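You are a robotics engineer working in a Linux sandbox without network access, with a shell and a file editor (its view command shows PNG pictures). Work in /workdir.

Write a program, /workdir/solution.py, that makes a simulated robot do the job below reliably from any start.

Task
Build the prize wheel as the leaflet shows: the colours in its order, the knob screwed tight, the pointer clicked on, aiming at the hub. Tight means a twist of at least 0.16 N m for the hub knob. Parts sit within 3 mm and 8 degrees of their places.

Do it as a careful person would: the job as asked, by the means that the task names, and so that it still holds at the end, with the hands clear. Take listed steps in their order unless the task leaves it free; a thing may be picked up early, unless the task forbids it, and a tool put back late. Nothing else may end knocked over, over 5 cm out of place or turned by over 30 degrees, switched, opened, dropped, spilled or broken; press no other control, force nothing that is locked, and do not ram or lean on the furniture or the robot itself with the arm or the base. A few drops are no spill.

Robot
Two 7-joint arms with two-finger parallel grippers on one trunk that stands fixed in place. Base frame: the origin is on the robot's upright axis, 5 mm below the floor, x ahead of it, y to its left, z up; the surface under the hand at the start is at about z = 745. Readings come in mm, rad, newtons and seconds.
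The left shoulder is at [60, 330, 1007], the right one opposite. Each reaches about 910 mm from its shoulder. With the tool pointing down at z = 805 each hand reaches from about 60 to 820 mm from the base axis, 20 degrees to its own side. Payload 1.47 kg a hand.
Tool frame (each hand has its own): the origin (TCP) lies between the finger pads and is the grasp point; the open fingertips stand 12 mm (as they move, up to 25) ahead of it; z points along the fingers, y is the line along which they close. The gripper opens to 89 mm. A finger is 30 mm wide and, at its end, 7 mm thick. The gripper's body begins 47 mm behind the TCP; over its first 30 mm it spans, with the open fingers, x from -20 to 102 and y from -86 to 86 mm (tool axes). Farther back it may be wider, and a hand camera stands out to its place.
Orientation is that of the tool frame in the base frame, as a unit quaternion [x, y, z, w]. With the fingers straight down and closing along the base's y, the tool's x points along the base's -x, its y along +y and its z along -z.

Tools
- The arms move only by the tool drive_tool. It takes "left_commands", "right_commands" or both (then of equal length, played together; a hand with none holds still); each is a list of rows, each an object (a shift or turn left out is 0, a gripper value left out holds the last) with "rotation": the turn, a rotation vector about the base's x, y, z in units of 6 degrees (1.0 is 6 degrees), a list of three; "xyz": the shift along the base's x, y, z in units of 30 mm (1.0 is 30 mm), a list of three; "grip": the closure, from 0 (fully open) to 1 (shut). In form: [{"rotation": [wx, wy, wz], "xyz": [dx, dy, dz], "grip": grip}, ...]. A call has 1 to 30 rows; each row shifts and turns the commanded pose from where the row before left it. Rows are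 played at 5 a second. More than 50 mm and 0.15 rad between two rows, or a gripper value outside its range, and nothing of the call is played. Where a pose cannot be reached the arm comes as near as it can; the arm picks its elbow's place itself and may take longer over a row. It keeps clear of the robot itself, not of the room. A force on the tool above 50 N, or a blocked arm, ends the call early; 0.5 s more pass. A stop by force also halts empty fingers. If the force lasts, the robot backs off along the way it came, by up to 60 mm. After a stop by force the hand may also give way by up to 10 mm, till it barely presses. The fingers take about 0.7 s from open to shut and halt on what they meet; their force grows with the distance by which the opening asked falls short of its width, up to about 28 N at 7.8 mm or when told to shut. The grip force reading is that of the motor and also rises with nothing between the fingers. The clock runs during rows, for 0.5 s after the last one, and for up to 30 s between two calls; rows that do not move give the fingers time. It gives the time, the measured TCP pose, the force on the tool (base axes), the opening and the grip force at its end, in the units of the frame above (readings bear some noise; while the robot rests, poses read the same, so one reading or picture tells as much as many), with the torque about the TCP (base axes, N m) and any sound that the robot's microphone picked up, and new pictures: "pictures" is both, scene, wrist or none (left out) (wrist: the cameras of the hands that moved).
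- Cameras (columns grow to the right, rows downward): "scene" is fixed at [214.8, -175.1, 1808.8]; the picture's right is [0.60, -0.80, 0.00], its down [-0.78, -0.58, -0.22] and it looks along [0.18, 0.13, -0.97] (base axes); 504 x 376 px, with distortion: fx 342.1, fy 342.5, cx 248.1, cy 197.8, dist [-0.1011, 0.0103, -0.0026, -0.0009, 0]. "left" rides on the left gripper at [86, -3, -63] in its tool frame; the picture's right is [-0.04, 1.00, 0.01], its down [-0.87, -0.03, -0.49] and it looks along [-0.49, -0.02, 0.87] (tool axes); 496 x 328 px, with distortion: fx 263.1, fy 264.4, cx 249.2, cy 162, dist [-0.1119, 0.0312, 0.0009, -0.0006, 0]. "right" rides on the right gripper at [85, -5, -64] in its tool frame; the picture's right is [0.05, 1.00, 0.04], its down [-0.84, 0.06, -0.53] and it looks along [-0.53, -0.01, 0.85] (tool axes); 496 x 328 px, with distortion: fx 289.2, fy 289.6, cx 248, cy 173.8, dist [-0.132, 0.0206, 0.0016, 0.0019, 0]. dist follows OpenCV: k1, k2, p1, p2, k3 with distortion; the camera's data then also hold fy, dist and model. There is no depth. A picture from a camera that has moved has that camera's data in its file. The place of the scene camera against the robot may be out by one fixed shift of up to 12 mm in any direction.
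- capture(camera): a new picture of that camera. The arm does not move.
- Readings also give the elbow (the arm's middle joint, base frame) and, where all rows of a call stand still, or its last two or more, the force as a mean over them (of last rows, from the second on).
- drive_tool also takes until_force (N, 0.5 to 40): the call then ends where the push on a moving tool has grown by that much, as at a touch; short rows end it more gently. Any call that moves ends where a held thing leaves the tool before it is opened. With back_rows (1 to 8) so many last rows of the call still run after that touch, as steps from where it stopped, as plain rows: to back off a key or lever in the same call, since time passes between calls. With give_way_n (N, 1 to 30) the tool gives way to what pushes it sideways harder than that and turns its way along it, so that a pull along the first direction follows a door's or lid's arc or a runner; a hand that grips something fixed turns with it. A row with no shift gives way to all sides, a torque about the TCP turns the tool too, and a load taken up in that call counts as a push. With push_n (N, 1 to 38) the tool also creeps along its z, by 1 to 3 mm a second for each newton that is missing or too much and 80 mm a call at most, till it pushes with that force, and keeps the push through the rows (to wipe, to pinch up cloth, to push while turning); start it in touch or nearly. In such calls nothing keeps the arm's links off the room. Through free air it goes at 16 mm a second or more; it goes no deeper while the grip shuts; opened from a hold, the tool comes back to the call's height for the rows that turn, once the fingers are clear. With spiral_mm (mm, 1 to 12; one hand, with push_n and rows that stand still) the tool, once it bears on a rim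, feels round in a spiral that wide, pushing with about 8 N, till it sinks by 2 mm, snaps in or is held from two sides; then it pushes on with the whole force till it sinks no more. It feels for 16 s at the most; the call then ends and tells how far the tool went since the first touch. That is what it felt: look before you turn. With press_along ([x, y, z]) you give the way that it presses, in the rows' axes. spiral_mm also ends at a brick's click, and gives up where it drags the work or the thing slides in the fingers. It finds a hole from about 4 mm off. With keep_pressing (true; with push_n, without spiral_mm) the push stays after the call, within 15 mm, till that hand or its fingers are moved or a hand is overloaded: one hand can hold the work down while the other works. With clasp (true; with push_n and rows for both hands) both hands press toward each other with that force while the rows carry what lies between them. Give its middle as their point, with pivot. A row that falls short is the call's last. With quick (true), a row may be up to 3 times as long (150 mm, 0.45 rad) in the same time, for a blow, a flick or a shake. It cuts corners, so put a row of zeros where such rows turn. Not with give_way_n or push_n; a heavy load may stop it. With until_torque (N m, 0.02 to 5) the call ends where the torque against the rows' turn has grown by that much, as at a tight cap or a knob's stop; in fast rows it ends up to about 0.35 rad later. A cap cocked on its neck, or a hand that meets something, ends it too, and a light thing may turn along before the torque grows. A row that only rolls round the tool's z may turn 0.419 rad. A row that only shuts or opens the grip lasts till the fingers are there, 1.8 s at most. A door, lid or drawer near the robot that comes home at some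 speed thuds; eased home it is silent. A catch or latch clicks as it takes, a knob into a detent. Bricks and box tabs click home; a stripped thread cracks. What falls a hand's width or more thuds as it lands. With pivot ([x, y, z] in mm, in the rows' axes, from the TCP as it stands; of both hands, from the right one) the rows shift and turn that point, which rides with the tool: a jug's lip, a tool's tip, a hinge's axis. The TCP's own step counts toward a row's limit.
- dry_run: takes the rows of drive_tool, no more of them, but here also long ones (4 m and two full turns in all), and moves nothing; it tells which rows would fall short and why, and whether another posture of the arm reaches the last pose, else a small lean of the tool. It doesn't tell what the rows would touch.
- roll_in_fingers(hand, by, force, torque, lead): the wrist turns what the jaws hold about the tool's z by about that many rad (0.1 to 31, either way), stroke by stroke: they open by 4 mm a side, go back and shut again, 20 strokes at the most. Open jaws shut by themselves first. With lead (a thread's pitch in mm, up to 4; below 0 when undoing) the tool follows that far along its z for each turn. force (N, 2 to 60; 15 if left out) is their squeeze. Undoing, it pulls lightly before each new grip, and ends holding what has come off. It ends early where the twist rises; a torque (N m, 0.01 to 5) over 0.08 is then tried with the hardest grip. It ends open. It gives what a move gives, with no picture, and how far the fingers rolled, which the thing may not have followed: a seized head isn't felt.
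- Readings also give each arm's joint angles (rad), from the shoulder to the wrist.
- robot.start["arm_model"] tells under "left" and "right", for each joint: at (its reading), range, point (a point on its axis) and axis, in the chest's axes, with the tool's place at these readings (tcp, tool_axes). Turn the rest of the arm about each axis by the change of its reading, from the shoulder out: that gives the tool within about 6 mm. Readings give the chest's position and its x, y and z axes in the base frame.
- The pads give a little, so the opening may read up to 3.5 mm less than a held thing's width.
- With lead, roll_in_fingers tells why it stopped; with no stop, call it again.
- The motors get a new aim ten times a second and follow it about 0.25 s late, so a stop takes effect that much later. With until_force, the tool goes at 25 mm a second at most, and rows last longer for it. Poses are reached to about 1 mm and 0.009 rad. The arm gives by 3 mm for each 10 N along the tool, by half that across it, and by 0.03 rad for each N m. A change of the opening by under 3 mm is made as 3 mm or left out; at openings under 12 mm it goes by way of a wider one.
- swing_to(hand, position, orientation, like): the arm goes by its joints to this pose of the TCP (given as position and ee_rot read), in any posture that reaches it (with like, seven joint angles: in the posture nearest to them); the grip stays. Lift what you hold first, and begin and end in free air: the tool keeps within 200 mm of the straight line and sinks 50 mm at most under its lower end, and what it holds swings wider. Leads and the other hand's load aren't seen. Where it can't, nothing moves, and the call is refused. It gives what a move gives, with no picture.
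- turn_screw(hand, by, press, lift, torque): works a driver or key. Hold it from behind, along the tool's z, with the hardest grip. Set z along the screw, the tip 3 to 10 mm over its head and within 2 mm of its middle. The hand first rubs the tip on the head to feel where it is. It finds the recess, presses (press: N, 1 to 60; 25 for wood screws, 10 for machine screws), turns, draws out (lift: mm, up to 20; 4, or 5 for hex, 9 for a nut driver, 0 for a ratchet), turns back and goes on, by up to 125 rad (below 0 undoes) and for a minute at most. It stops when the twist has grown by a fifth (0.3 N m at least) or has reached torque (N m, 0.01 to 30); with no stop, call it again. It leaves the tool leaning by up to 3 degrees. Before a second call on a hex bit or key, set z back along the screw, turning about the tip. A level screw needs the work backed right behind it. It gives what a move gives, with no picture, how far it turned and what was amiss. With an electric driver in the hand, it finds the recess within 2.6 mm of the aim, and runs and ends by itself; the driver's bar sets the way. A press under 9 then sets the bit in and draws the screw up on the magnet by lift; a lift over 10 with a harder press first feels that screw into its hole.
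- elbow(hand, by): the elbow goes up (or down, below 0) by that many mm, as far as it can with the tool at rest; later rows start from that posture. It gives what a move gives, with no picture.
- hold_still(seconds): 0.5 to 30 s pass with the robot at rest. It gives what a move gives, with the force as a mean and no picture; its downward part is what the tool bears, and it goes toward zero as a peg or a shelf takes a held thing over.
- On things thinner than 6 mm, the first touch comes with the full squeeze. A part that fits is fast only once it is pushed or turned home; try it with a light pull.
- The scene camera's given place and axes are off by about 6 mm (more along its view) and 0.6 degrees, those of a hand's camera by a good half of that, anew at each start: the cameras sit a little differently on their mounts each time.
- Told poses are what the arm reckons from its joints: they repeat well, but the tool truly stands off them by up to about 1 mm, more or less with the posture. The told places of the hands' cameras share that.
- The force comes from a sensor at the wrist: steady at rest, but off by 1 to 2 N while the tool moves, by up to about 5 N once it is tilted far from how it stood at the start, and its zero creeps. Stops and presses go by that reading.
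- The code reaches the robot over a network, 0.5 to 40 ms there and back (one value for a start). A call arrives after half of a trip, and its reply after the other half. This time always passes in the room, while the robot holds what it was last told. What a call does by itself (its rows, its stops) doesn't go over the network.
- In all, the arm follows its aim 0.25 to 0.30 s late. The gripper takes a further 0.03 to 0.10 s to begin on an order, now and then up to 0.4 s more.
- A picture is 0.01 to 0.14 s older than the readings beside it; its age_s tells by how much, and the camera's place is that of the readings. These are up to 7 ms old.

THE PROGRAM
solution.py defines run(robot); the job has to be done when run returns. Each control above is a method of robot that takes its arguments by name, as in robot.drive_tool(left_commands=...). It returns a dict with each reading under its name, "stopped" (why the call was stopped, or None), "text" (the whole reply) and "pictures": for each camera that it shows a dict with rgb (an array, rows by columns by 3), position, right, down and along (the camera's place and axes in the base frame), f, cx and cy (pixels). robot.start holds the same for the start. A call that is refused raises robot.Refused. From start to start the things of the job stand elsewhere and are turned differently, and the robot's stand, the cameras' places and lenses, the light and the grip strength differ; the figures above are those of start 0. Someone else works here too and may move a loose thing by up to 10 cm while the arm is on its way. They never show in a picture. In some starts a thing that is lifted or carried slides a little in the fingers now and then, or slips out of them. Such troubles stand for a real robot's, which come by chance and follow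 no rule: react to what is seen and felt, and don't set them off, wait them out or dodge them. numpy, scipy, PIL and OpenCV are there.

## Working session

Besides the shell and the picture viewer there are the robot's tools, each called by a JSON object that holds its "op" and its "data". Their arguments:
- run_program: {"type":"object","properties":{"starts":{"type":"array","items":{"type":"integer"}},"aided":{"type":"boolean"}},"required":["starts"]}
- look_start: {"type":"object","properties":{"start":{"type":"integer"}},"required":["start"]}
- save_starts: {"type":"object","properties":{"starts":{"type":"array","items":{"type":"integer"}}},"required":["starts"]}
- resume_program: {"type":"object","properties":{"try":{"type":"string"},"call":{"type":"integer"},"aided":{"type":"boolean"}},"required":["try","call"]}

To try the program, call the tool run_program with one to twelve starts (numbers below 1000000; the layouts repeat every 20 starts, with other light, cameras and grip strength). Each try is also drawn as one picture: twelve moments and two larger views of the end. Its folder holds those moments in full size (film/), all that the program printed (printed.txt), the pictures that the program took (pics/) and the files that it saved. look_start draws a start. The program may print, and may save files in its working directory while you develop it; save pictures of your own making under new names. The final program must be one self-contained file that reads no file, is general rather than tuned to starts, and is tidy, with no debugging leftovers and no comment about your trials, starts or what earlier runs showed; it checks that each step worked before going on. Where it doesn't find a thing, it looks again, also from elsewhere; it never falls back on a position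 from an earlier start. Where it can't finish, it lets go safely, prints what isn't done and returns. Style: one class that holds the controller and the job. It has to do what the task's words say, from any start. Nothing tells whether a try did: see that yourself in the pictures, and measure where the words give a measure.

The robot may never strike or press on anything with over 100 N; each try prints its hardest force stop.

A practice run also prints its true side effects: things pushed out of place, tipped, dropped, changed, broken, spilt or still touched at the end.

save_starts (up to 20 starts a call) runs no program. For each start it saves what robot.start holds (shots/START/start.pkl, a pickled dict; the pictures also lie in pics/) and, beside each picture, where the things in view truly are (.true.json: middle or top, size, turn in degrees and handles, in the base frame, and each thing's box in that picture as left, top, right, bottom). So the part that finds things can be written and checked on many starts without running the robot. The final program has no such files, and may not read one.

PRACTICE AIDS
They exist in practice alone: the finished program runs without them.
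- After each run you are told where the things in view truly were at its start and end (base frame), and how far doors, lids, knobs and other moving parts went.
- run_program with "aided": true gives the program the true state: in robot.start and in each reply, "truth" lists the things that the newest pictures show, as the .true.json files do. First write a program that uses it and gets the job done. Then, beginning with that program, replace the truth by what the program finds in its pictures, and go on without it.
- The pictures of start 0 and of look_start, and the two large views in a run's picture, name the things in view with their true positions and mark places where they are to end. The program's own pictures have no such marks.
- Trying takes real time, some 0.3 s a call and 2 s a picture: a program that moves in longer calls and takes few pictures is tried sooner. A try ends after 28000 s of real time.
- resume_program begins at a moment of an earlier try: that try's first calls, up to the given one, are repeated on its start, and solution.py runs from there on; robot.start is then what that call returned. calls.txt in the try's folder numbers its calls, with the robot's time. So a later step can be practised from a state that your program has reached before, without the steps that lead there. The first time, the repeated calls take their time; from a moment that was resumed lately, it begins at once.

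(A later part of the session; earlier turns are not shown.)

```bash
cd /workdir && cat src/60_wheel.py
```

```text
    # ------------------------------------------------------------------ the wheel

    def hub(self):
        """The stand's pose; once the disc hides its foot, the disc tells best where the axle is."""
        stand = self.poses["stand"]
        if "disc" not in self.built:
            return stand
        axle = np.r_[self.poses["disc"][:2, 3], self.board]
        return frame(axle, (bearing(carry(stand, (0, POST_OUT * self.size, 0)) - axle) - np.pi / 2) * UP)

    def seats(self, name):
        """The poses in which a part is in its place."""
        if name in COLOURS:
            return [self.poses["disc"] @ pocket(self.order.index(name), self.size)]
        if name == "pointer":
            pin = carry(self.poses["stand"], self.size * np.array([0, POST_OUT, POINTER_SEAT]))
            return [frame(pin, yaw_of(self.hub()) * UP)]
        height, count = {"ring": (BASE_TOP, 12), "disc": (BASE_TOP + RING_HEIGHT, 6), "knob": (KNOB_SEAT, 12)}[name]
        return [raised(self.hub(), self.size * height) @ spin(turn) for turn in all_round(count)]

    def note_built(self, name):
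        """Counts a part as built; the wedges become a part of the disc's shape."""
        self.built.append(name)
        wedges = [carry(pocket(index), solid) for index, colour in enumerate(self.order) if colour in self.built
                  for solid in KIT["wedge"]["solids"]]
        self.shapes["disc"] = self.make_shape(**dict(KIT["disc"], solids=KIT["disc"]["solids"] + wedges))

    def wheel_bodies(self):
        return {name: make_body(name, self.poses[name], (1.5, 1.5, 0.4, 1e-4, 1e-4, 0.03))
                for name in self.built if name not in COLOURS}

    def track_wheel(self, views, reach, *parts):
        """Fits parts together with the stand and the disc; false where the upper one in view is not in its place."""
        self.poses["stand"] = self.hub()
        bodies = self.wheel_bodies()
        large = {name: bodies.pop(name) for name in ("stand", "disc") if name in bodies}
        self.fit([*parts, *large.values()], views, reach, list(bodies.values()))
        in_view = [name for name, body in large.items() if body.seen > 60]
        shown = {name: large[name].pose for name in in_view if large[name].score > 0.55}
        self.poses.update(shown)
        self.poses.update({name: self.seats(name)[0] for name in self.built if name not in large})
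        return any(name in shown for name in in_view[-1:])

    def count_pockets(self, view):
        """Turns the disc's pose by whole pockets until its wedges are where the view shows their colours."""
        disc = self.poses["disc"]
        faces = self.project(view, [carry(disc @ pocket(index, self.size), WEDGE_FACE) for index in range(6)])
        tints = tint_of(np.median(sample(view.smooth, faces), axis=1), view.light)
        gaps = [sum(min(self.tint_gap(tint, colour), 6) for tint, colour in zip(np.roll(tints, -first, 0), self.order)
                    if colour in self.built) + 1.5 * (first > 0) for first in range(6)]
        self.poses["disc"] = disc @ spin(-np.argmin(gaps) * np.pi / 3)

    def find_wheel(self, hand):
        """Finds the wheel anew, in case it was pushed or spun."""
        name, views, known = "disc" if "disc" in self.built else "stand", [], self.poses
        for _ in range(3):
            middle = self.core_of(name, known[name])
            views.append(self.look(hand, middle, 320, unlike=views))
            ground = self.ground_map(views[-1], middle[2])
            outline, turns, _ = self.match_outline(ground, name)
            cell = np.unravel_index(np.argmax(outline * (norm(ground.at - middle, axis=2) < 140)), outline.shape)
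            self.poses = known | {part: frame(ground.at[cell] - middle) @ known[part] for part in self.built}
            self.poses[name] = self.poses[name] @ spin(wrap(turns[cell] - yaw_of(known[name]), np.pi / 3))
            if name == "disc" and hand not in self.held:
                self.count_pockets(views[-1])
            if self.track_wheel(views, 10) and self.track_wheel(views, 5):
                return
            self.poses = known

    def inspect(self, name):
        """Looks at a part's place from two sides and measures the part there; false where it doesn't show."""
        point = (self.seats(name)[0][:3, 3] + carry(self.poses["stand"], (0, 30, 50))) / 2
        views, parts = self.look_round(hand_for(name), point, 190), []
        for turn, reach in product((-0.4, 0.4, 0) if name == "pointer" else (0,), (8, 4)):
            parts.append(make_body(kind_of(name), self.seats(name)[0] @ spin(turn), (3, 3, 3, 0.04, 0.04, 0.1)))
            self.track_wheel(views, reach, parts[-1])
        part = max(parts, key=lambda part: part.score)
        self.poses[name], self.leads[name] = part.pose, [self.core_of(name, part.pose)]
        return part.score > 0.55

    def turn_off_seat(self, name):
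        return yaw_of(inv(self.seats(name)[0]) @ self.poses[name])

    def is_seated(self, name):
        if not self.inspect(name):
            return False
        pose, seat = self.poses[name], self.seats(name)[0]
        shift = norm(self.core_of(name, pose) - self.core_of(name, seat))
        rise = abs(self.corners_of(name, pose) - self.corners_of(name, seat))[:, 2].max()
        turn = 0 if name in PERIOD else abs(self.turn_off_seat(name))
        return shift < SEAT_TOLERANCE and rise < CORNER_TOLERANCE and turn < TURN_TOLERANCE

    # ------------------------------------------------------------------ taking and putting

    def grips(self, name):
        """Ways to grip a part: the tool's pose and the point between the pads, both in the part's frame."""
        width, floor, top = self.size * np.array(HOLD[kind_of(name)])
        turns, foot = (90, 270) if name == "pointer" else range(0, 360, 15), np.eye(4)
        if name == "pointer" and quarter_turns(self.poses[name]):
            up = self.poses[name][2, :3]
            roll = np.arctan2(up[1], abs(up[0]))
            foot = (frame((0, 0, 8.3 * self.size), (0, np.sign(up[0]) * np.pi / 2, 0)) @ frame(turn=(-roll, 0, 0))
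                    @ frame((0, -10.5, -8.6 * self.size)))
            floor = 1.3
        grips, height = [], min(top - 2, floor + 8)
        for turn, lean, cant in product(radians(turns), radians(np.arange(-40, 41, 8)), (0, -0.22, 0.22)):
            sine, cosine = abs(np.sin(lean)), np.cos(lean)
            depth = (height - floor - max(9 * sine, 15 * sine - 6 * cosine)) / cosine - abs(cant) * (width / 2 + 7)
            hold = foot @ frame(height * UP, turn * UP) @ frame(turn=(0, lean, 0)) @ frame(turn=(cant, 0, 0))
            if depth > 1 or not cant:
                grips.append(make_grip(hold, depth, width, abs(lean) + 8 * abs(cant), top - floor - 5))
        return grips

    def crowding(self, name, pose, opening):
        """How near the hand comes to other parts and the leaflet; infinite where it would meet that or the table."""
        points = self.hand_points(pose, opening)
        gap, room = self.gap_to(self.leaflet.planes, points), self.gap_to_parts(points, but=name)
        if gap < -5 or carry(pose, HAND_BODY)[:, 2].min() < self.board + 10:
            return np.inf
        return max(0, 2 - room) + max(0, LEAFLET_GAP - gap) + CRAMPED * (room < -1.5 or gap < LEAFLET_GAP)

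    def choose_grip(self, hand, name, grips, targets, limit=np.inf):
        """The best grip that suits both where the part lies and one of the targets, with that target's index."""
        options, yaw, best = [], self.coordinates(hand)[6], None
        for grip in grips:
            pose = self.poses[name] @ grip.pose
            if self.in_reach(hand, pose):
                _, y, z = (np.reshape(self.blocked, (-1, 3, 3)) * pose[:3, :3]).sum(1).T ** 2
                like_blocked = sum(y + 3 * y ** 30 * (1 + z ** 30))
                cost = (3 * grip.lean + self.strain(hand, pose) + 0.1 * abs(self.coordinates(hand, pose)[6] - yaw)
                        + 4 * abs(pose[2, 1]) + 6 * abs(self.ledge @ pose[:3, 1]) + like_blocked)
                options += [(cost + self.strain(hand, goal) + 0.05 * norm(goal[:3, 0] - pose[:3, 0]), grip, index)
                            for index, goal in enumerate(targets @ grip.pose) if self.in_reach(hand, goal)]
        for cost, grip, index in sorted(options, key=lambda option: option[0]):
            if cost >= limit:
                break
            for pose in (self.poses[name], targets[index]):
                cost += self.crowding(name, pose @ grip.pose, grip.width + PLAY)
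            if cost < limit:
                limit, best = cost, (grip, index)
        return best

    def close_on(self, hand, name, pose, grip):
        """Shuts the fingers on a part, which then lies centred and square between them."""
        self.set_opening(hand, 0)
        if abs(self.opening(hand) - grip.width + 0.8) > 3:
            raise RuntimeError(f"the fingers shut to {self.opening(hand)} mm, which is not the {name}")
        inside = inv(self.tool(hand)) @ pose
        middle, axis = carry(inside, grip.middle), inside[:3, 2]
        square = (0, np.sign(axis[1]), 0) if abs(axis[1]) > 0.7 else unit(axis * (1, 0, 1))
        inside = frame(middle * (1, 0, 1), np.cross(axis, square)) @ frame(-middle) @ inside
        self.held[hand] = Record(name=name, pose=inside, width=self.opening(hand))
        self.poses.pop(name, None)

    def grasp(self, hand, name, grip):
        """Brings the fingers down round a part, narrower if they meet something, and shuts them; gives the way up."""
        goal = self.poses[name] @ grip.pose
        up = unit(UP - goal[2, 1] * goal[:3, 1])
        self.blocked.append(goal[:3, :3])
        self.travel(hand, frame((grip.spare + 16) * up) @ goal, opening=grip.width + PLAY)
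        self.settle(hand, frame((grip.spare + 14) * up) @ goal)
        self.move(hand, goal, step=3, until_force=4)
        if (self.tool(hand) - goal)[2, 3] < 3:
            self.blocked.pop()
        else:
            self.set_opening(hand, grip.width + 6)
            self.move(hand, goal, step=3, until_force=4)
        if (self.tool(hand) - goal)[2, 3] > grip.spare:
            raise RuntimeError(f"the fingers met something beside the {name}")
        if self.now["stopped"]:
            self.move(hand, raised(self.aim[hand], 0.8))
        self.close_on(hand, name, self.poses[name], grip)
        return up

    def take(self, hand, name, grip):
        pose = self.poses[name]
        up = self.grasp(hand, name, grip)
        if not self.move(hand, frame(12 * up) @ self.aim[hand], step=5, until_force=8):
            self.release(hand)
            raise RuntimeError(f"the {name} did not come up")
        if tilt_of(pose) < 0.05 and pose[2, 3] < self.board + 4:
            self.vacated[kind_of(name)].append(np.r_[self.core_of(name, pose)[:2], pose[2, 3]])
        self.clicked, self.blocked, self.ledge = False, [], np.zeros(3)

    def grip_in_place(self, hand, name, grips=None):
        choice = self.choose_grip(hand, name, grips or self.grips(name), [self.poses[name]])
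        if not choice:
            raise RuntimeError(f"the {name} lies out of reach")
        return choice[0]

    def turn_in_place(self, name, pivot, angle):
        """Takes hold of a part on the wheel and turns it about an upright axis."""
        hand, pose = hand_for(name), self.poses[name]
        self.grasp(hand, name, self.grip_in_place(hand, name))
        self.poses[name] = pose
        self.move(hand, *arc(self.aim[hand], pivot, angle), until_force=6)
        self.release(hand)

    def carry_to(self, hand, pose):
        """Brings the held part to a pose."""
        held = self.held[hand]
        corners, goal = self.corners_of(held.name, held.pose), pose @ inv(held.pose)
        self.travel(hand, goal, hang=max(28, *(-(corners @ tool[2, :3]).min() for tool in (self.aim[hand], goal))))

    def release(self, hand):
        """Lets go, and draws the hand up."""
        self.held.pop(hand, None)
        if self.opening(hand) > 3:
            self.set_opening(hand, self.opening(hand) + 12)
        self.move(hand, raised(self.tool(hand), 30), step=15)

    def spare_places(self, hand, name, attitude):
        """Free poses for a part that a hand and its own hand reach: beside the stand, or where its like lay."""
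        beside, kind = frame(self.poses["stand"][:3, 3]) @ spin(yaw_of(self.leaflet.pose)), kind_of(name)
        spots = carry(beside, block((10, -30, 50), np.outer(range(135, 280, 20), (1, -1)).ravel(), [0]))
        rest = frame(-np.r_[self.core_of(name, attitude)[:2], self.corners_of(name, attitude)[:, 2].min()]) @ attitude
        outline = self.size * self.shapes[kind].at[::3]

        def cost(place):
            above = frame(place[:3, 3]) @ FINGERS_DOWN
            short = sum(max(0, 40 - self.wrist_room(arm, above)[0]) for arm in (hand, hand_for(name)))
            return short / 5 + max(0, 14 - self.gap_to_parts(carry(place, outline), but=name))

        places = [frame(spot, turn * UP) @ rest for spot in [*spots, *self.vacated[kind]] for turn in all_round(8)]
        return sorted(places, key=cost)[:32]

    def set_down(self, hand, pose):
        held = self.held[hand]
        self.carry_to(hand, raised(pose, 14))
        self.settle(hand, raised(pose, 14) @ inv(held.pose), within=3)
        self.move(hand, raised(pose, -13) @ inv(held.pose), step=2, until_force=4)
        self.poses[held.name] = self.tool(hand) @ held.pose
        self.leads[held.name] = [self.core_of(held.name, self.poses[held.name])]
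        self.release(hand)

    def pick_for(self, name, targets, suits=lambda grip: True):
        """Picks a part up so that it can go to one of the targets, by way of a spare place if need be."""
        hand = hand_for(name)
        for _ in range(3):
            grips = list(filter(suits, self.grips(name)))
            choice = self.choose_grip(hand, name, grips, targets, CRAMPED)
            if choice:
                self.take(hand, name, choice[0])
                return choice[1]
            grips = [grip for grip in grips if any(self.in_reach(hand, target @ grip.pose) for target in targets)]
            places = [place for place in self.spare_places(hand, name, nearest_rest(name, self.poses[name]))
                      if any(self.strain(hand, place @ grip.pose) < 0.2 for grip in grips)]
            choice = places and self.choose_grip(hand, name, self.grips(name), places[:24])
            if not choice:
                break
            self.take(hand, name, choice[0])
            self.set_down(hand, places[choice[1]])
            self.find(name)
        raise RuntimeError(f"the {name} lies out of reach")

    def put_aside(self, hand):
        """Lays the held part on a spare place, on the face that is turned away from the hand."""
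        held = self.held[hand]

        def cost(place):
            tool = place @ inv(held.pose)
            return self.strain(hand, tool) + self.crowding(held.name, tool, held.width + PLAY)
< truncated lines 263-270 >
... lies askew, and is gripped square from tip to rim.
        """
        pose, (width, middle, depth, roll) = self.poses[name], TURN_OVER[kind_of(name)]
        falling = -pose[:3, 2] if name in PERIOD else pose[:3, 0] * np.copysign(1, -pose[2, 0])
        hold = inv(pose) @ frame(carry(pose, self.size * np.array(middle)), bearing(falling) * UP)
        if name in COLOURS:
            hold = nudged(hold, 8 * hold[:3, 2], 0.85 * np.cross(hold[:3, 1], (0, hold[1, 1], 0)))
        leans, attitude = range(-55, 41, 5), frame(turn=(0, roll, 0)) @ inv(hold)
        if name in COLOURS and pose[2, 1] < -0.7:
            hold, width = frame(self.size * np.array([0, -45, 4.8]), (np.pi / 2, 0, 0)), 9.0
            leans, attitude = (0, 15, -15, 30, -30), frame(turn=(-np.pi / 4, 0, 0))
        return [make_grip(hold @ frame(turn=(0, lean, 0)) @ spin(turn), depth, width * self.size)
                for lean in radians(leans) for turn in (0, np.pi)], attitude

    def tip_over(self, hand, name):
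        """Turns a part onto its next face, or first fetches it to where the hand has room for that."""
        grips, attitude = self.turning_grips(name)

        def has_room(grip, place):
            tool = place @ grip.pose
            return self.in_reach(hand, tool) and self.crowding(name, tool, grip.width + PLAY) < 1

        turned = self.spare_places(hand, name, attitude)
        roomy = [place for place in self.spare_places(hand, name, nearest_rest(name, self.poses[name]))
                 if any(has_room(grip, place) for grip in grips[:2])]
        for places, limit in ((turned, 7), (roomy, np.inf), (turned, np.inf)):
            choice = places and self.choose_grip(hand, name, grips, places, limit)
            if choice:
                self.take(hand, name, choice[0])
                self.set_down(hand, places[choice[1]])
                return
        raise RuntimeError(f"the {name} lies out of reach")

    def stand_pointer_up(self):
        """The left hand lifts the lying pointer by its ends; the right takes it from its top and stands it down."""
        sides = (1, -1)
        meetings = [frame((430, 0, self.board + 200), (np.pi / 4, 0, 0)) @ spin(side * np.pi / 2) for side in sides]
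        index = self.pick_for("pointer", meetings, lambda grip: -0.2 < grip.pose[1, 2] < 0.15)
        side = sides[index]
        self.carry_to("left", meetings[index])
        self.fit_held("left", self.capture("left"), 8)
        hold = frame(self.size * np.add(POINTER_MIDDLE, (-2 * side, 0, 0)), (side < 0) * np.pi * UP)
        pose, grip = self.tool("left") @ self.held["left"].pose, make_grip(hold, 5.5, POINTER_LENGTH * self.size)
        goal = pose @ grip.pose
        self.reach("right", goal @ frame((0, 0, -110)), goal @ frame((0, 0, -32)), opening=grip.width + PLAY)
        self.reach("right", goal, step=5, until_force=5)
        self.close_on("right", "pointer", pose, grip)
        self.set_opening("left", self.held.pop("left").width + 10)
        self.reach("left", self.aim["left"] @ frame((0, 0, -90)), step=20)
        self.put_aside("right")

    # ------------------------------------------------------------------ fitting parts

    def fit_held(self, hand, view, reach):
        """Measures how the part lies in the fingers, where it may have slid; true where the wheel shows too."""
        held, kind = self.held[hand], kind_of(self.held[hand].name)
        firm, sag = (1.5, 0.3, 0.3, 0.005, 0.01, 0.05), 0.14 if kind == "wedge" else 0.01
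        behind = list(self.wheel_bodies().values())
        stayed = self.fit([make_body(kind, held.pose, firm, held=True)], [view], 8, behind)
        guesses = [frame((20 + slide) * UP, (0, tilt, 0)) @ frame(-20 * UP) @ held.pose
                   for slide in (2, 5, 8) for tilt in (0, -sag, sag)]
        slid = max((self.fit([make_body(kind, pose, (0.2, 0.3, 4, 0.005, sag, 0.1), held=True)], [view], 9, behind)
                    for pose in guesses), key=lambda body: body.score)
        moved = norm((stayed.pose - held.pose)[:3, 3]) > 2 and (slid.pose - held.pose)[2, 3] > 0
        has_slid = slid.score > stayed.score + (-0.05 if moved else 0.1)
        part = make_body(kind, slid.pose if has_slid else held.pose, firm, held=True)
        shown = self.track_wheel([view], reach, part)
        if part.score < 0.45:
            raise RuntimeError(f"the {held.name} no longer lies in the fingers as it did")
        held.pose = part.pose
        return shown

    def line_up(self, hand, name, index):
        """Holds the part just over its place; gives the tool's pose with the part in that place."""
        hover = ENTRY[kind_of(name)] * self.size + 6
        self.carry_to(hand, raised(self.seats(name)[index], max(hover + 18, 50)))
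        for reach in (8, 4):
            if not self.fit_held(hand, self.capture(hand), reach) and name != "disc":
                raise RuntimeError("the wheel is not where it was")
            goal = self.seats(name)[index] @ inv(self.held[hand].pose)
            self.settle(hand, raised(goal, hover))
        return goal

    def lower(self, hand, goal, force):
        """Lowers the tool to the goal or until it bears on something; gives the height that is left."""
        self.move(hand, raised(self.aim[hand], (goal - self.aim[hand])[2, 3]), step=2.5, until_force=force)
        return (self.tool(hand) - goal)[2, 3]

    def slip_on(self, hand, goal, short):
        """Lowers the knob or the pointer until it is at most so far short; where it sticks, feels for the hole."""
        for _ in range(3):
            if any(self.lower(hand, goal, 5) < short for _ in range(2)):
                return
            self.play(hand, [{"xyz": [0, 0, 0]}] * 3, push_n=6, spiral_mm=3, press_along=(-UP).tolist())
            self.aim[hand] = self.tool(hand)
        raise RuntimeError(f"the {self.held[hand].name} did not go on")

    def sink_in(self, hand, goal):
        """Lowers a part down the axle or into its pocket; where it sticks, tries a little to each side."""
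        held = self.held[hand]
        for x, y in ((0, 0), (0, -1.2), (0, 1.2), (1, 0), (-1, 0)):
            shifted = goal @ frame(held.pose[:3, :2] @ (x, y))
            if x or y:
                self.move(hand, raised(self.aim[hand], 7))
                self.settle(hand, raised(shifted, (self.aim[hand] - goal)[2, 3]))
            if any(self.lower(hand, shifted, 4 if held.name in COLOURS else 5) < 2.4 for _ in range(3)):
                return
        raise RuntimeError(f"the {held.name} did not sink into its place")

    def press(self, hand, force):
        """Bears down step by step up to a force or a click, and yields to forces from the side."""
        for _ in range(32):
            push = np.subtract(self.now[hand + "_force"], self.unloaded)
            if self.clicked or push[2] > force or norm(push) > PRESS_LIMIT:
                return
            self.shift(hand, np.r_[np.clip(push[:2] / 8, -1, 1), -np.clip((force - push[2]) / 5, 1, 3)])

    def screw_knob(self, hand):
        """Starts the thread with half a turn in one grip, then rolls the knob tight."""
        self.press(hand, 3)
        knob, room = self.aim[hand] @ self.held.pop(hand).pose, self.now[hand + "_joint angles"][6] + JOINT_END
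        self.move(hand, *arc(self.aim[hand], knob, -np.clip(room, 0.1, np.pi)), push_n=3, until_torque=0.3)
        for _ in range(6):
            self.now = self.robot.roll_in_fingers(hand=hand, by=25, force=25, torque=KNOB_TORQUE, lead=THREAD_PITCH)
            self.aim[hand] = self.tool(hand)
            if self.now["stopped"]:
                break
        if "torque" not in (self.now["stopped"] or ""):
            raise RuntimeError(f"the knob did not come tight ({self.now['stopped']})")

    def aim_pointer(self):
        """Turns the pointer on its pin until it aims at the hub."""
        for _ in range(4):
            if not (self.inspect("pointer") and self.is_on_spindle("pointer")):
                raise RuntimeError("the pointer is not on its pin")
            if abs(self.turn_off_seat("pointer")) < TURN_TOLERANCE / 2:
                return
            self.turn_in_place("pointer", self.poses["pointer"], -self.turn_off_seat("pointer"))
        raise RuntimeError("the pointer does not aim at the hub")

    def click_pointer(self, hand):
        """Presses the pointer home with the shut fingertips: flat on its top, or else with their edge on its axis.

        Where it sits cocked on the pin, a little sway under the load sets it straight.
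        """
        above, poses = carry(self.poses["pointer"], (HOLD["pointer"][2] * self.size + 7) * UP), []
        outward = frame(above, bearing(above - self.shoulder[hand]) * UP)
        for lean, turn in product(radians((0, 6, 12, 20, 30, 40)), all_round(4)):
            pose = outward @ frame(turn=(0, -lean, 0)) @ spin(turn) @ FINGERS_DOWN
            poses.append(pose @ frame(np.r_[np.sign(pose[2, :2].round(3)) * FINGERTIP_EDGE, -fingertip(0)]))
        goal = min(poses, key=lambda pose: 6 * tilt_of(pose @ FINGERS_DOWN) + self.strain(hand, pose)
                   + self.crowding("pointer", pose, 0) + CRAMPED * (not self.in_reach(hand, pose)))
        self.travel(hand, goal, opening=0)
        self.settle(hand, goal)
        self.press(hand, CLICK_FORCE)
        for sway in np.repeat((-1.0, 1.0, 1.0, -1.0), 4):
            if not self.clicked:
                self.shift(hand, sway * outward[:3, 0])
        self.release(hand)
        if not self.clicked:
            raise RuntimeError("the pointer did not click")

    def is_on_spindle(self, name):
        """Whether the knob or the pointer is already on its way down the axle or the pin."""
        *aside, height = (self.poses[name] - self.seats(name)[0])[:3, 3]
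        return name in ("knob", "pointer") and norm(aside) < 3 and abs(height) < {"knob": 10, "pointer": 7}[name]

    def bring_to_seat(self, hand, name):
        """Carries a part to its place and lowers it."""
        index = self.pick_for(name, self.seats(name), lambda grip: name != "knob" or not grip.lean)
        if name == "knob":
            goals = self.seats(name) @ inv(self.held[hand].pose)
            index = np.argmax([self.coordinates(hand, goal)[6] - 5 * self.strain(hand, goal) for goal in goals])
        goal = self.line_up(hand, name, index)
        if name in ("knob", "pointer"):
            self.slip_on(hand, goal, ENTRY[name] * self.size - 1.2 if name == "knob" else 7)
        else:
            self.sink_in(hand, raised(goal, RING_SLIDE * (name == "ring")))

    def align_disc(self):
        """Turns the disc by a peg until the first colour lies at the pointer's post."""
        for _ in range(5):
            turn = -np.clip(self.turn_off_seat("disc"), -1, 1)
            if abs(turn) < 0.75 * TURN_TOLERANCE:
                return
            nearest = min(self.order, key=lambda colour: norm(self.poses[colour][:3, 3] - self.shoulder["right"]))
            self.turn_in_place(nearest, self.hub(), turn)
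            self.poses["disc"] = self.poses["disc"] @ spin(turn)
            self.find_wheel("right")

    def find_upright(self, hand, name):
        """Finds a part and, if it lies on another face, stands it up."""
        for _ in range(5):
            self.find(name)
            if name == "disc" or tilt_of(self.poses[name]) < radians(100 if name in COLOURS else 47.5):
                return
            if name == "pointer" and quarter_turns(self.poses[name]) == 1:
                self.stand_pointer_up()
            else:
                self.tip_over(hand, name)
        raise RuntimeError(f"the {name} does not stand upright")

    def put_in_place(self, name):
        hand = hand_for(name)
        if name == "pointer":
            self.align_disc()
        self.find_upright(hand, name)
        if not self.is_on_spindle(name):
            self.bring_to_seat(hand, name)
        elif name == "knob":
            self.grasp(hand, name, self.grip_in_place(hand, name, [grip for grip in self.grips(name) if not grip.lean]))
        if name == "knob":
            self.screw_knob(hand)
        self.release(hand)
        if name == "pointer" and not self.clicked:
            self.aim_pointer()
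            self.click_pointer(hand)

    def free_hands(self):
        """After a setback: draws the hands back and puts aside what is still held."""
        for hand in ("right", "left"):
            self.aim[hand], held = self.tool(hand), self.held.get(hand)
            if not held or self.opening(hand) < held.width - 4:
                self.set_opening(hand, self.opening(hand) + 12)
                if self.held.pop(hand, None):
                    self.leads[held.name].insert(0, np.r_[self.aim[hand][:2, 3], self.board + 10])
            way = UP if self.aim[hand][2, 3] < self.board + 150 else -self.aim[hand][:3, 2]
            self.move(hand, frame(70 * way) @ self.aim[hand], step=5, until_force=15)
        for hand in list(self.held):
            self.find_wheel(hand)
            self.put_aside(hand)

    def install(self, name):
        for attempt in range(ATTEMPTS):
            try:
                if attempt:
                    self.free_hands()
                    self.find_wheel(hand_for(name))
                self.put_in_place(name)
                if not self.is_seated(name):
                    self.find_wheel(hand_for(name))
                    if not self.is_seated(name):
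                        raise RuntimeError(f"the {name} is not in its place yet")
                self.note_built(name)
                return
            except (RuntimeError, self.robot.Refused) as setback:
                print(setback)
        self.free_hands()
        raise RuntimeError(f"the {name} could not be fitted")

    def check_colours(self):
        """Reads the colours off the finished wheel."""
        face, views = raised(self.poses["disc"], (POCKET_FLOOR + WEDGE_FACE[0, 2]) * self.size), []
        for _ in range(3):
            views.append(self.look("left", face[:3, 3], 300, unlike=views))
            if self.read_colours(views[-1], face, PEG_OUT * self.size) == self.order:
                return
        raise RuntimeError("the colours on the wheel do not read as in the leaflet")

    def run(self):
        try:
            for hand in SIDE:
                self.capture(hand)
                self.unwind(hand)
            self.survey()
            for name in ["ring", "disc", "knob", *self.order, "pointer"]:
                self.install(name)
            self.check_colours()
            print("the wheel is built:", ", ".join(self.order))
        except (RuntimeError, self.robot.Refused) as trouble:
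            print(f"{trouble}; not fitted:", ", ".join(name for name in TINTS if name not in self.built) or "nothing")
        for hand in SIDE:
            if hand in self.held:
                self.move(hand, raised(self.aim[hand], self.board - self.aim[hand][2, 3]), step=8, until_force=4)
                self.release(hand)
            self.park(hand)
```

```bash
cd /workdir && for s in 86 4 70; do echo "== $s"; grep -E "lowered|OFFSET|did not" runs/054_start$s/log.txt | cut -c1-170 | head -50; done; cat dev/rd.py
```

```text
== 86
[82 139] OFFSET [-0.1  0.9  0. ]
[84 146] lowered ring 0.1
[106 178] OFFSET [ 0.8 -0.3  0. ]
[108 181] lowered disc 41.4
[109 183] lowered disc 31.7
[110 185] lowered disc 31.3
[114 189] lowered disc 33.3
[115 190] lowered disc 32.0
[116 191] lowered disc 32.0
[120 196] lowered disc 31.2
[121 197] lowered disc 31.2
[122 198] lowered disc 29.8
[125 202] lowered disc 32.1
[126 203] lowered disc 32.0
[127 204] lowered disc 31.6
[134 211] lowered disc 31.2
[135 212] lowered disc 31.1
[136 214] lowered disc 29.5
[136 214] SETBACK the disc did not sink into its place
[168 269] OFFSET [ 0.8 -0.3  0. ]
[174 277] lowered disc 31.7
[175 278] lowered disc 31.1
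[176 279] lowered disc 30.7
[183 286] lowered disc 31.6
[184 288] lowered disc 31.6
[185 289] lowered disc 31.6
[189 296] lowered disc 0.4
== 4
[82 142] OFFSET [0.6 0.7 0. ]
[90 151] lowered ring 37.7
[91 155] lowered ring -1.0
[114 188] OFFSET [ 0.4 -0.8  0. ]
[118 194] lowered disc 30.4
[119 195] lowered disc 30.2
[120 196] lowered disc 30.1
[129 205] lowered disc 36.5
[130 206] lowered disc 36.5
[131 207] lowered disc 36.5
[137 214] lowered disc 29.5
[138 216] lowered disc 29.6
[139 217] lowered disc 29.0
[142 220] lowered disc 29.9
[143 222] lowered disc 29.7
[144 223] lowered disc 28.5
[153 232] lowered disc 36.5
[154 233] lowered disc 32.1
[155 234] lowered disc 31.0
[155 234] SETBACK the disc did not sink into its place
[193 296] OFFSET [ 0.4 -0.8  0. ]
[201 304] lowered disc 40.7
[202 306] lowered disc 40.0
[203 307] lowered disc 36.2
[209 313] lowered disc 42.0
[210 314] lowered disc 41.9
[211 315] lowered disc 41.9
[220 328] lowered disc 5.1
[221 329] lowered disc 1.0
== 70
[78 141] OFFSET [0.8 0.5 0. ]
[80 145] lowered ring 36.7
[81 146] lowered ring 36.6
[82 147] lowered ring 36.5
[85 150] lowered ring 37.8
[86 151] lowered ring 37.8
[87 152] lowered ring 37.7
[95 161] lowered ring 36.6
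[96 162] lowered ring 36.6
[97 163] lowered ring 36.6
[104 170] lowered ring 41.6
[105 171] lowered ring 38.5
[106 172] lowered ring 38.3
[111 179] lowered ring 27.8
[112 180] lowered ring 27.8
[113 181] lowered ring 27.8
[113 181] SETBACK the ring did not sink into its place
[152 240] OFFSET [0.8 0.5 0. ]
[154 246] lowered ring -0.6
[183 286] OFFSET [ 0.1 -0.9  0. ]
[185 292] lowered disc 0.3

class Short(Dev):
    def install(s,n):
        if n=='knob': raise RuntimeError('enough')
        super().install(n)
    def line_up(s,h,n,i):
        g=super().line_up(h,n,i); k=int(s.robot.start['left_position'][0]*10)+len(n)+(n=='ring')*2
        off=frame(0.9*spin(k)[:3,0]); s.log('OFFSET',off[:3,3]); s.settle(h,off@s.aim[h]); return off@g
def run(robot):
    j=Short(robot)
    try: j.run()
    finally: j.dump()
```

```bash
cd /workdir && cat dev/log.py; diff tmp/src_v49/60_wheel.py src/60_wheel.py; diff tmp/src_v49/00_head.py src/00_head.py; for d in runs/026_* runs/036_* runs/048_* runs/049_*; do echo "$d $(grep -c spiral $d/calls.txt)"; done | tr '\n' ';'
```

```text
import pickle, time, traceback
np.set_printoptions(precision=1,suppress=True,linewidth=200)
NAMES={'stand':'wheel stand','disc':'wheel disc','ring':'bearing ring','knob':'hub knob','pointer':'wheel pointer'}
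NAMES.update({c:c+' prize wedge' for c in ('red','orange','yellow','green','blue','purple')})
def true_size(T): return (T['wheel disc']['size'][0]/176+T['wheel stand']['size'][1]/191.5)/2
def true_centre(name):
    return {'stand':(0,26.1,36),'disc':(0,0,15.4),'ring':(0,0,5.9),'knob':(0,0,10.7),'pointer':(0,-10.2,8.6)}.get(name,(0,-21,13.1))
def true_pose(T,name):
    t=T[NAMES[name]]
    return frame(t['centre'],(0,0,radians(t['yaw'])))@frame(-np.array(true_centre(name))*true_size(T))
def true_leaflet(T):
    L=T['wheel leaflet']; return frame(L['centre'][:2]+[L['foot_top_z'][0]],(0,0,radians(L['yaw']+90)))@frame((-95*L['size'][0]/396,0,0))
def true_error(T,name,pose):
    t=T[NAMES[name]]; per={'disc':60,'ring':1e-6,'knob':1e-6}.get(name,360)
    return np.r_[carry(pose,np.array(true_centre(name))*true_size(T))-t['centre'],wrap(np.degrees(bearing(pose[:3,0]))-t['yaw'],per),np.degrees(tilt_of(pose))-t['tilt']]
def print(*a,**k):
    import builtins; builtins.print(*a,**k)
    if 'file' not in k: JOB[0].log('SETBACK' if 'is built' not in str(a[0]) else 'DONE',*a)
JOB=[None]
class Spy:
    def __init__(s,r,j): s.r=r; s.j=j; s.start=r.start; s.Refused=r.Refused
    def __getattr__(s,n):
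        def call(**k):
            j=s.j; j.calls+=1; r=getattr(s.r,n)(**k)
            for x in r.get('truth') or []: j.T[x['name']]=x
            if n!='capture':
                h=k.get('hand') or ('left' if 'left_commands' in k else 'right')
                ex=[l[:150] for l in r['text'].split('\n') if not l.startswith(('left_','right_','chest','t:','truth','pictures','left joints','right joints','stops so far'))]
                o={a:b for a,b in k.items() if 'commands' not in a}
                if ex or o: j.log('   ',n,h,o,r[h+'_position'],'F',r[h+'_force'],'M',r[h+'_torque'][2],'w',r[h+'_grip_width'],[e.replace("the force on the tool changed by as much as was asked; the commanded pose now lies on the row's line, as far along as","FORCE") for e in ex])
            return r
        return call
class Dev(PrizeWheelJob):
    def __init__(s,robot):
        s.T={x['name']:x for x in robot.start.get('truth') or []}; s.calls=0; s.f=open('log.txt','w'); s.views=[]; s.fits=[]; s.states={}; JOB[0]=s
        super().__init__(Spy(robot,s))
    def log(s,*a): print('[%d %.0f]'%(s.calls,s.now['t']),*a,file=s.f,flush=True)
    def err(s,n,pose):
        try: return true_error(s.T,n,pose)
        except KeyError: return pose[:3,3]
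    def capture(s,h):
        v=super().capture(h); v.truth={n:s.T[n] for n in s.T if n in NAMES.values()}; v.id=len(s.views); v.call=s.calls; c=Record(**v.__dict__); del c.smooth,c.free,c.detail; c.rgb=cv2.imencode('.jpg',v.rgb,[cv2.IMWRITE_JPEG_QUALITY,98,cv2.IMWRITE_JPEG_SAMPLING_FACTOR,cv2.IMWRITE_JPEG_SAMPLING_FACTOR_444])[1]; s.views.append(c); return v
    def fit(s,bodies,views,reach=8.0,behind=(),calibrate=False):
        r=super().fit(bodies,views,reach,behind,calibrate); s.last=Record(bodies=bodies,views=[v.id for v in views],behind=behind,reach=reach); return r
    def keep(s,tag,n):
        s.last.tag=tag; s.last.name=n; s.fits.append(s.last); return 'f%d'%(len(s.fits)-1)
    def calibrate(s,h):
        r=super().calibrate(h); s.log('calib',h,r,s.keep('calib','stand'),'%.2f size %.3f'%(s.last.bodies[0].score,s.size),s.err('stand',s.poses['stand']),steps_of(s.camera_error[h])[:3]); return r
    def fit_loose(s,n,seen,views):
        b=super().fit_loose(n,seen,views); s.last.bodies=[b]; s.log('loose',n,s.keep('loose',n),'%.2f'%b.score,'tilt %.0f'%np.degrees(tilt_of(b.pose)),s.err(n,b.pose)); return b
    def accept(s,n,b,v):
        if s.last.bodies[0] is not b or not hasattr(s.last,'tag'):
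            s.last.bodies=[b]; s.log('TUMBLED',n,s.keep('tumbled',n),'%.2f'%b.score,'tilt %.0f'%np.degrees(tilt_of(b.pose)),s.err(n,b.pose))
        return super().accept(n,b,v)
    def track_wheel(s,views,reach,*parts):
        r=super().track_wheel(views,reach,*parts); part=s.last.bodies[0]; d=steps_between(part.guess,part.pose); d[3:]*=57.3
        s.log('held' if part.held else 'seat',s.cur,s.keep('held' if part.held else 'seat',s.cur),'d',d,*['| %s %.2f n%d %s'%(b.kind,b.score,b.seen,s.err(s.cur if b is part and parts else b.kind,place_of(b,views[-1]))) for b in s.last.bodies]); return r
    def take(s,h,n,g):
        s.log('take',n,'lean %.0f'%np.degrees(g.lean),'yaw %.0f'%np.degrees(s.coordinates(h,s.poses[n]@g.pose)[6]),'w %.1f'%g.width,'tool tilt %.0f'%np.degrees(tilt_of(s.poses[n]@g.pose@FINGERS_DOWN))); super().take(h,n,g)
    def screw_knob(s,h):
        g=lambda:[s.T.get(NAMES[n],{}).get('yaw') for n in ('stand','disc')]
        a=g(); super().screw_knob(h); s.robot.capture(camera='scene'); s.robot.capture(camera=h); s.log('SCREWED yaw',a,g())
    def shift(s,h,d): super().shift(h,d); s.log('press',s.now[h+'_position'],s.now[h+'_force'])
    def lower(s,*a,**k): r=super().lower(*a,**k); s.log('lowered',s.cur,'%.1f'%r); return r
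    def find_wheel(s,h): s.log('FIND WHEEL',h); super().find_wheel(h)
    def unwind(s,h):
        q=s.now[h+'_joint angles']; super().unwind(h); s.log('UNWIND' if s.calls>8 else 'unwind',h,q,s.now[h+'_joint angles'])
    def scan(s,h,k): s.log('scan',h,k); return super().scan(h,k)
    def set_down(s,h,p): s.log('SET DOWN',h,p[:3,3],'tilt %.0f'%np.degrees(tilt_of(p))); return super().set_down(h,p)
    def free_hands(s): return super().free_hands()
    def state(s): return pickle.dumps({k:v for k,v in s.__dict__.items() if k not in ('robot','f','views','fits','states','shapes','now','last')})
    def install(s,n):
        s.cur=n; s.log('== install',n); s.states[n]=s.state(); super().install(n)
    def dump(s):
        import resource; s.log('rss',resource.getrusage(0).ru_maxrss//1024,'cpu %.0f'%time.process_time())
        pickle.dump((s.views,s.fits,s.states,s.state()),open('dump.pkl','wb'))
def run(robot):
    j=Dev(robot)
    try: j.run()
    finally: j.dump()
353c353
<     def lower(self, hand, goal, force, beyond=1.5):
---
>     def lower(self, hand, goal, force):
355,357c355,356
<         left = self.aim[hand][2, 3] - goal[2, 3]
<         self.move(hand, raised(self.aim[hand], -left - beyond), step=2.5, until_force=force)
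<         return self.tool(hand)[2, 3] - goal[2, 3]
---
>         self.move(hand, raised(self.aim[hand], (goal - self.aim[hand])[2, 3]), step=2.5, until_force=force)
>         return (self.tool(hand) - goal)[2, 3]
360c359
<         """Lowers a part over the axle or the pin until it is at most so far short, feeling for the hole."""
---
>         """Lowers the knob or the pointer until it is at most so far short; where it sticks, feels for the hole."""
362c361
<             if self.lower(hand, goal, 5) < short:
---
>             if any(self.lower(hand, goal, 5) < short for _ in range(2)):
369c368
<         """Lowers a wedge into its pocket; where it catches on the rim or a rib, tries a little to each side."""
---
>         """Lowers a part down the axle or into its pocket; where it sticks, tries a little to each side."""
376c375
<             if self.lower(hand, shifted, 4, beyond=0) < 2.4:
---
>             if any(self.lower(hand, shifted, 4 if held.name in COLOURS else 5) < 2.4 for _ in range(3)):
378c377
<         raise RuntimeError(f"the {held.name} did not sink into its pocket")
---
>         raise RuntimeError(f"the {held.name} did not sink into its place")
445,448c444,445
<         if name in COLOURS:
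<             self.sink_in(hand, goal)
<         elif name == "ring":
<             self.slip_on(hand, raised(goal, RING_SLIDE), 1)
---
>         if name in ("knob", "pointer"):
>             self.slip_on(hand, goal, ENTRY[name] * self.size - 1.2 if name == "knob" else 7)
450c447
<             self.slip_on(hand, goal, {"knob": ENTRY["knob"] * self.size - 1.2, "pointer": 7}.get(name, 4))
---
>             self.sink_in(hand, raised(goal, RING_SLIDE * (name == "ring")))
218c218
< RING_SLIDE = 5.5
---
> RING_SLIDE = 4.0
runs/026_start65 0;runs/026_start73 0;runs/026_start74 0;runs/026_start75 0;runs/026_start76 0;runs/026_start77 0;runs/026_start78 0;runs/026_start79 0;runs/036_start85 0;runs/036_start87 0;runs/036_start88 0;runs/036_start89 0;runs/036_start90 0;runs/036_start91 0;runs/036_start92 0;runs/036_start93 0;runs/048_start87 0;runs/048_start93 0;runs/048_start94 0;runs/048_start95 0;runs/048_start96 0;runs/048_start97 0;runs/048_start98 0;runs/048_start99 0;runs/049_start100 0;runs/049_start101 0;runs/049_start102 0;runs/049_start103 0;runs/049_start104 0;runs/049_start105 0;runs/049_start106 0;runs/049_start107 0;
```

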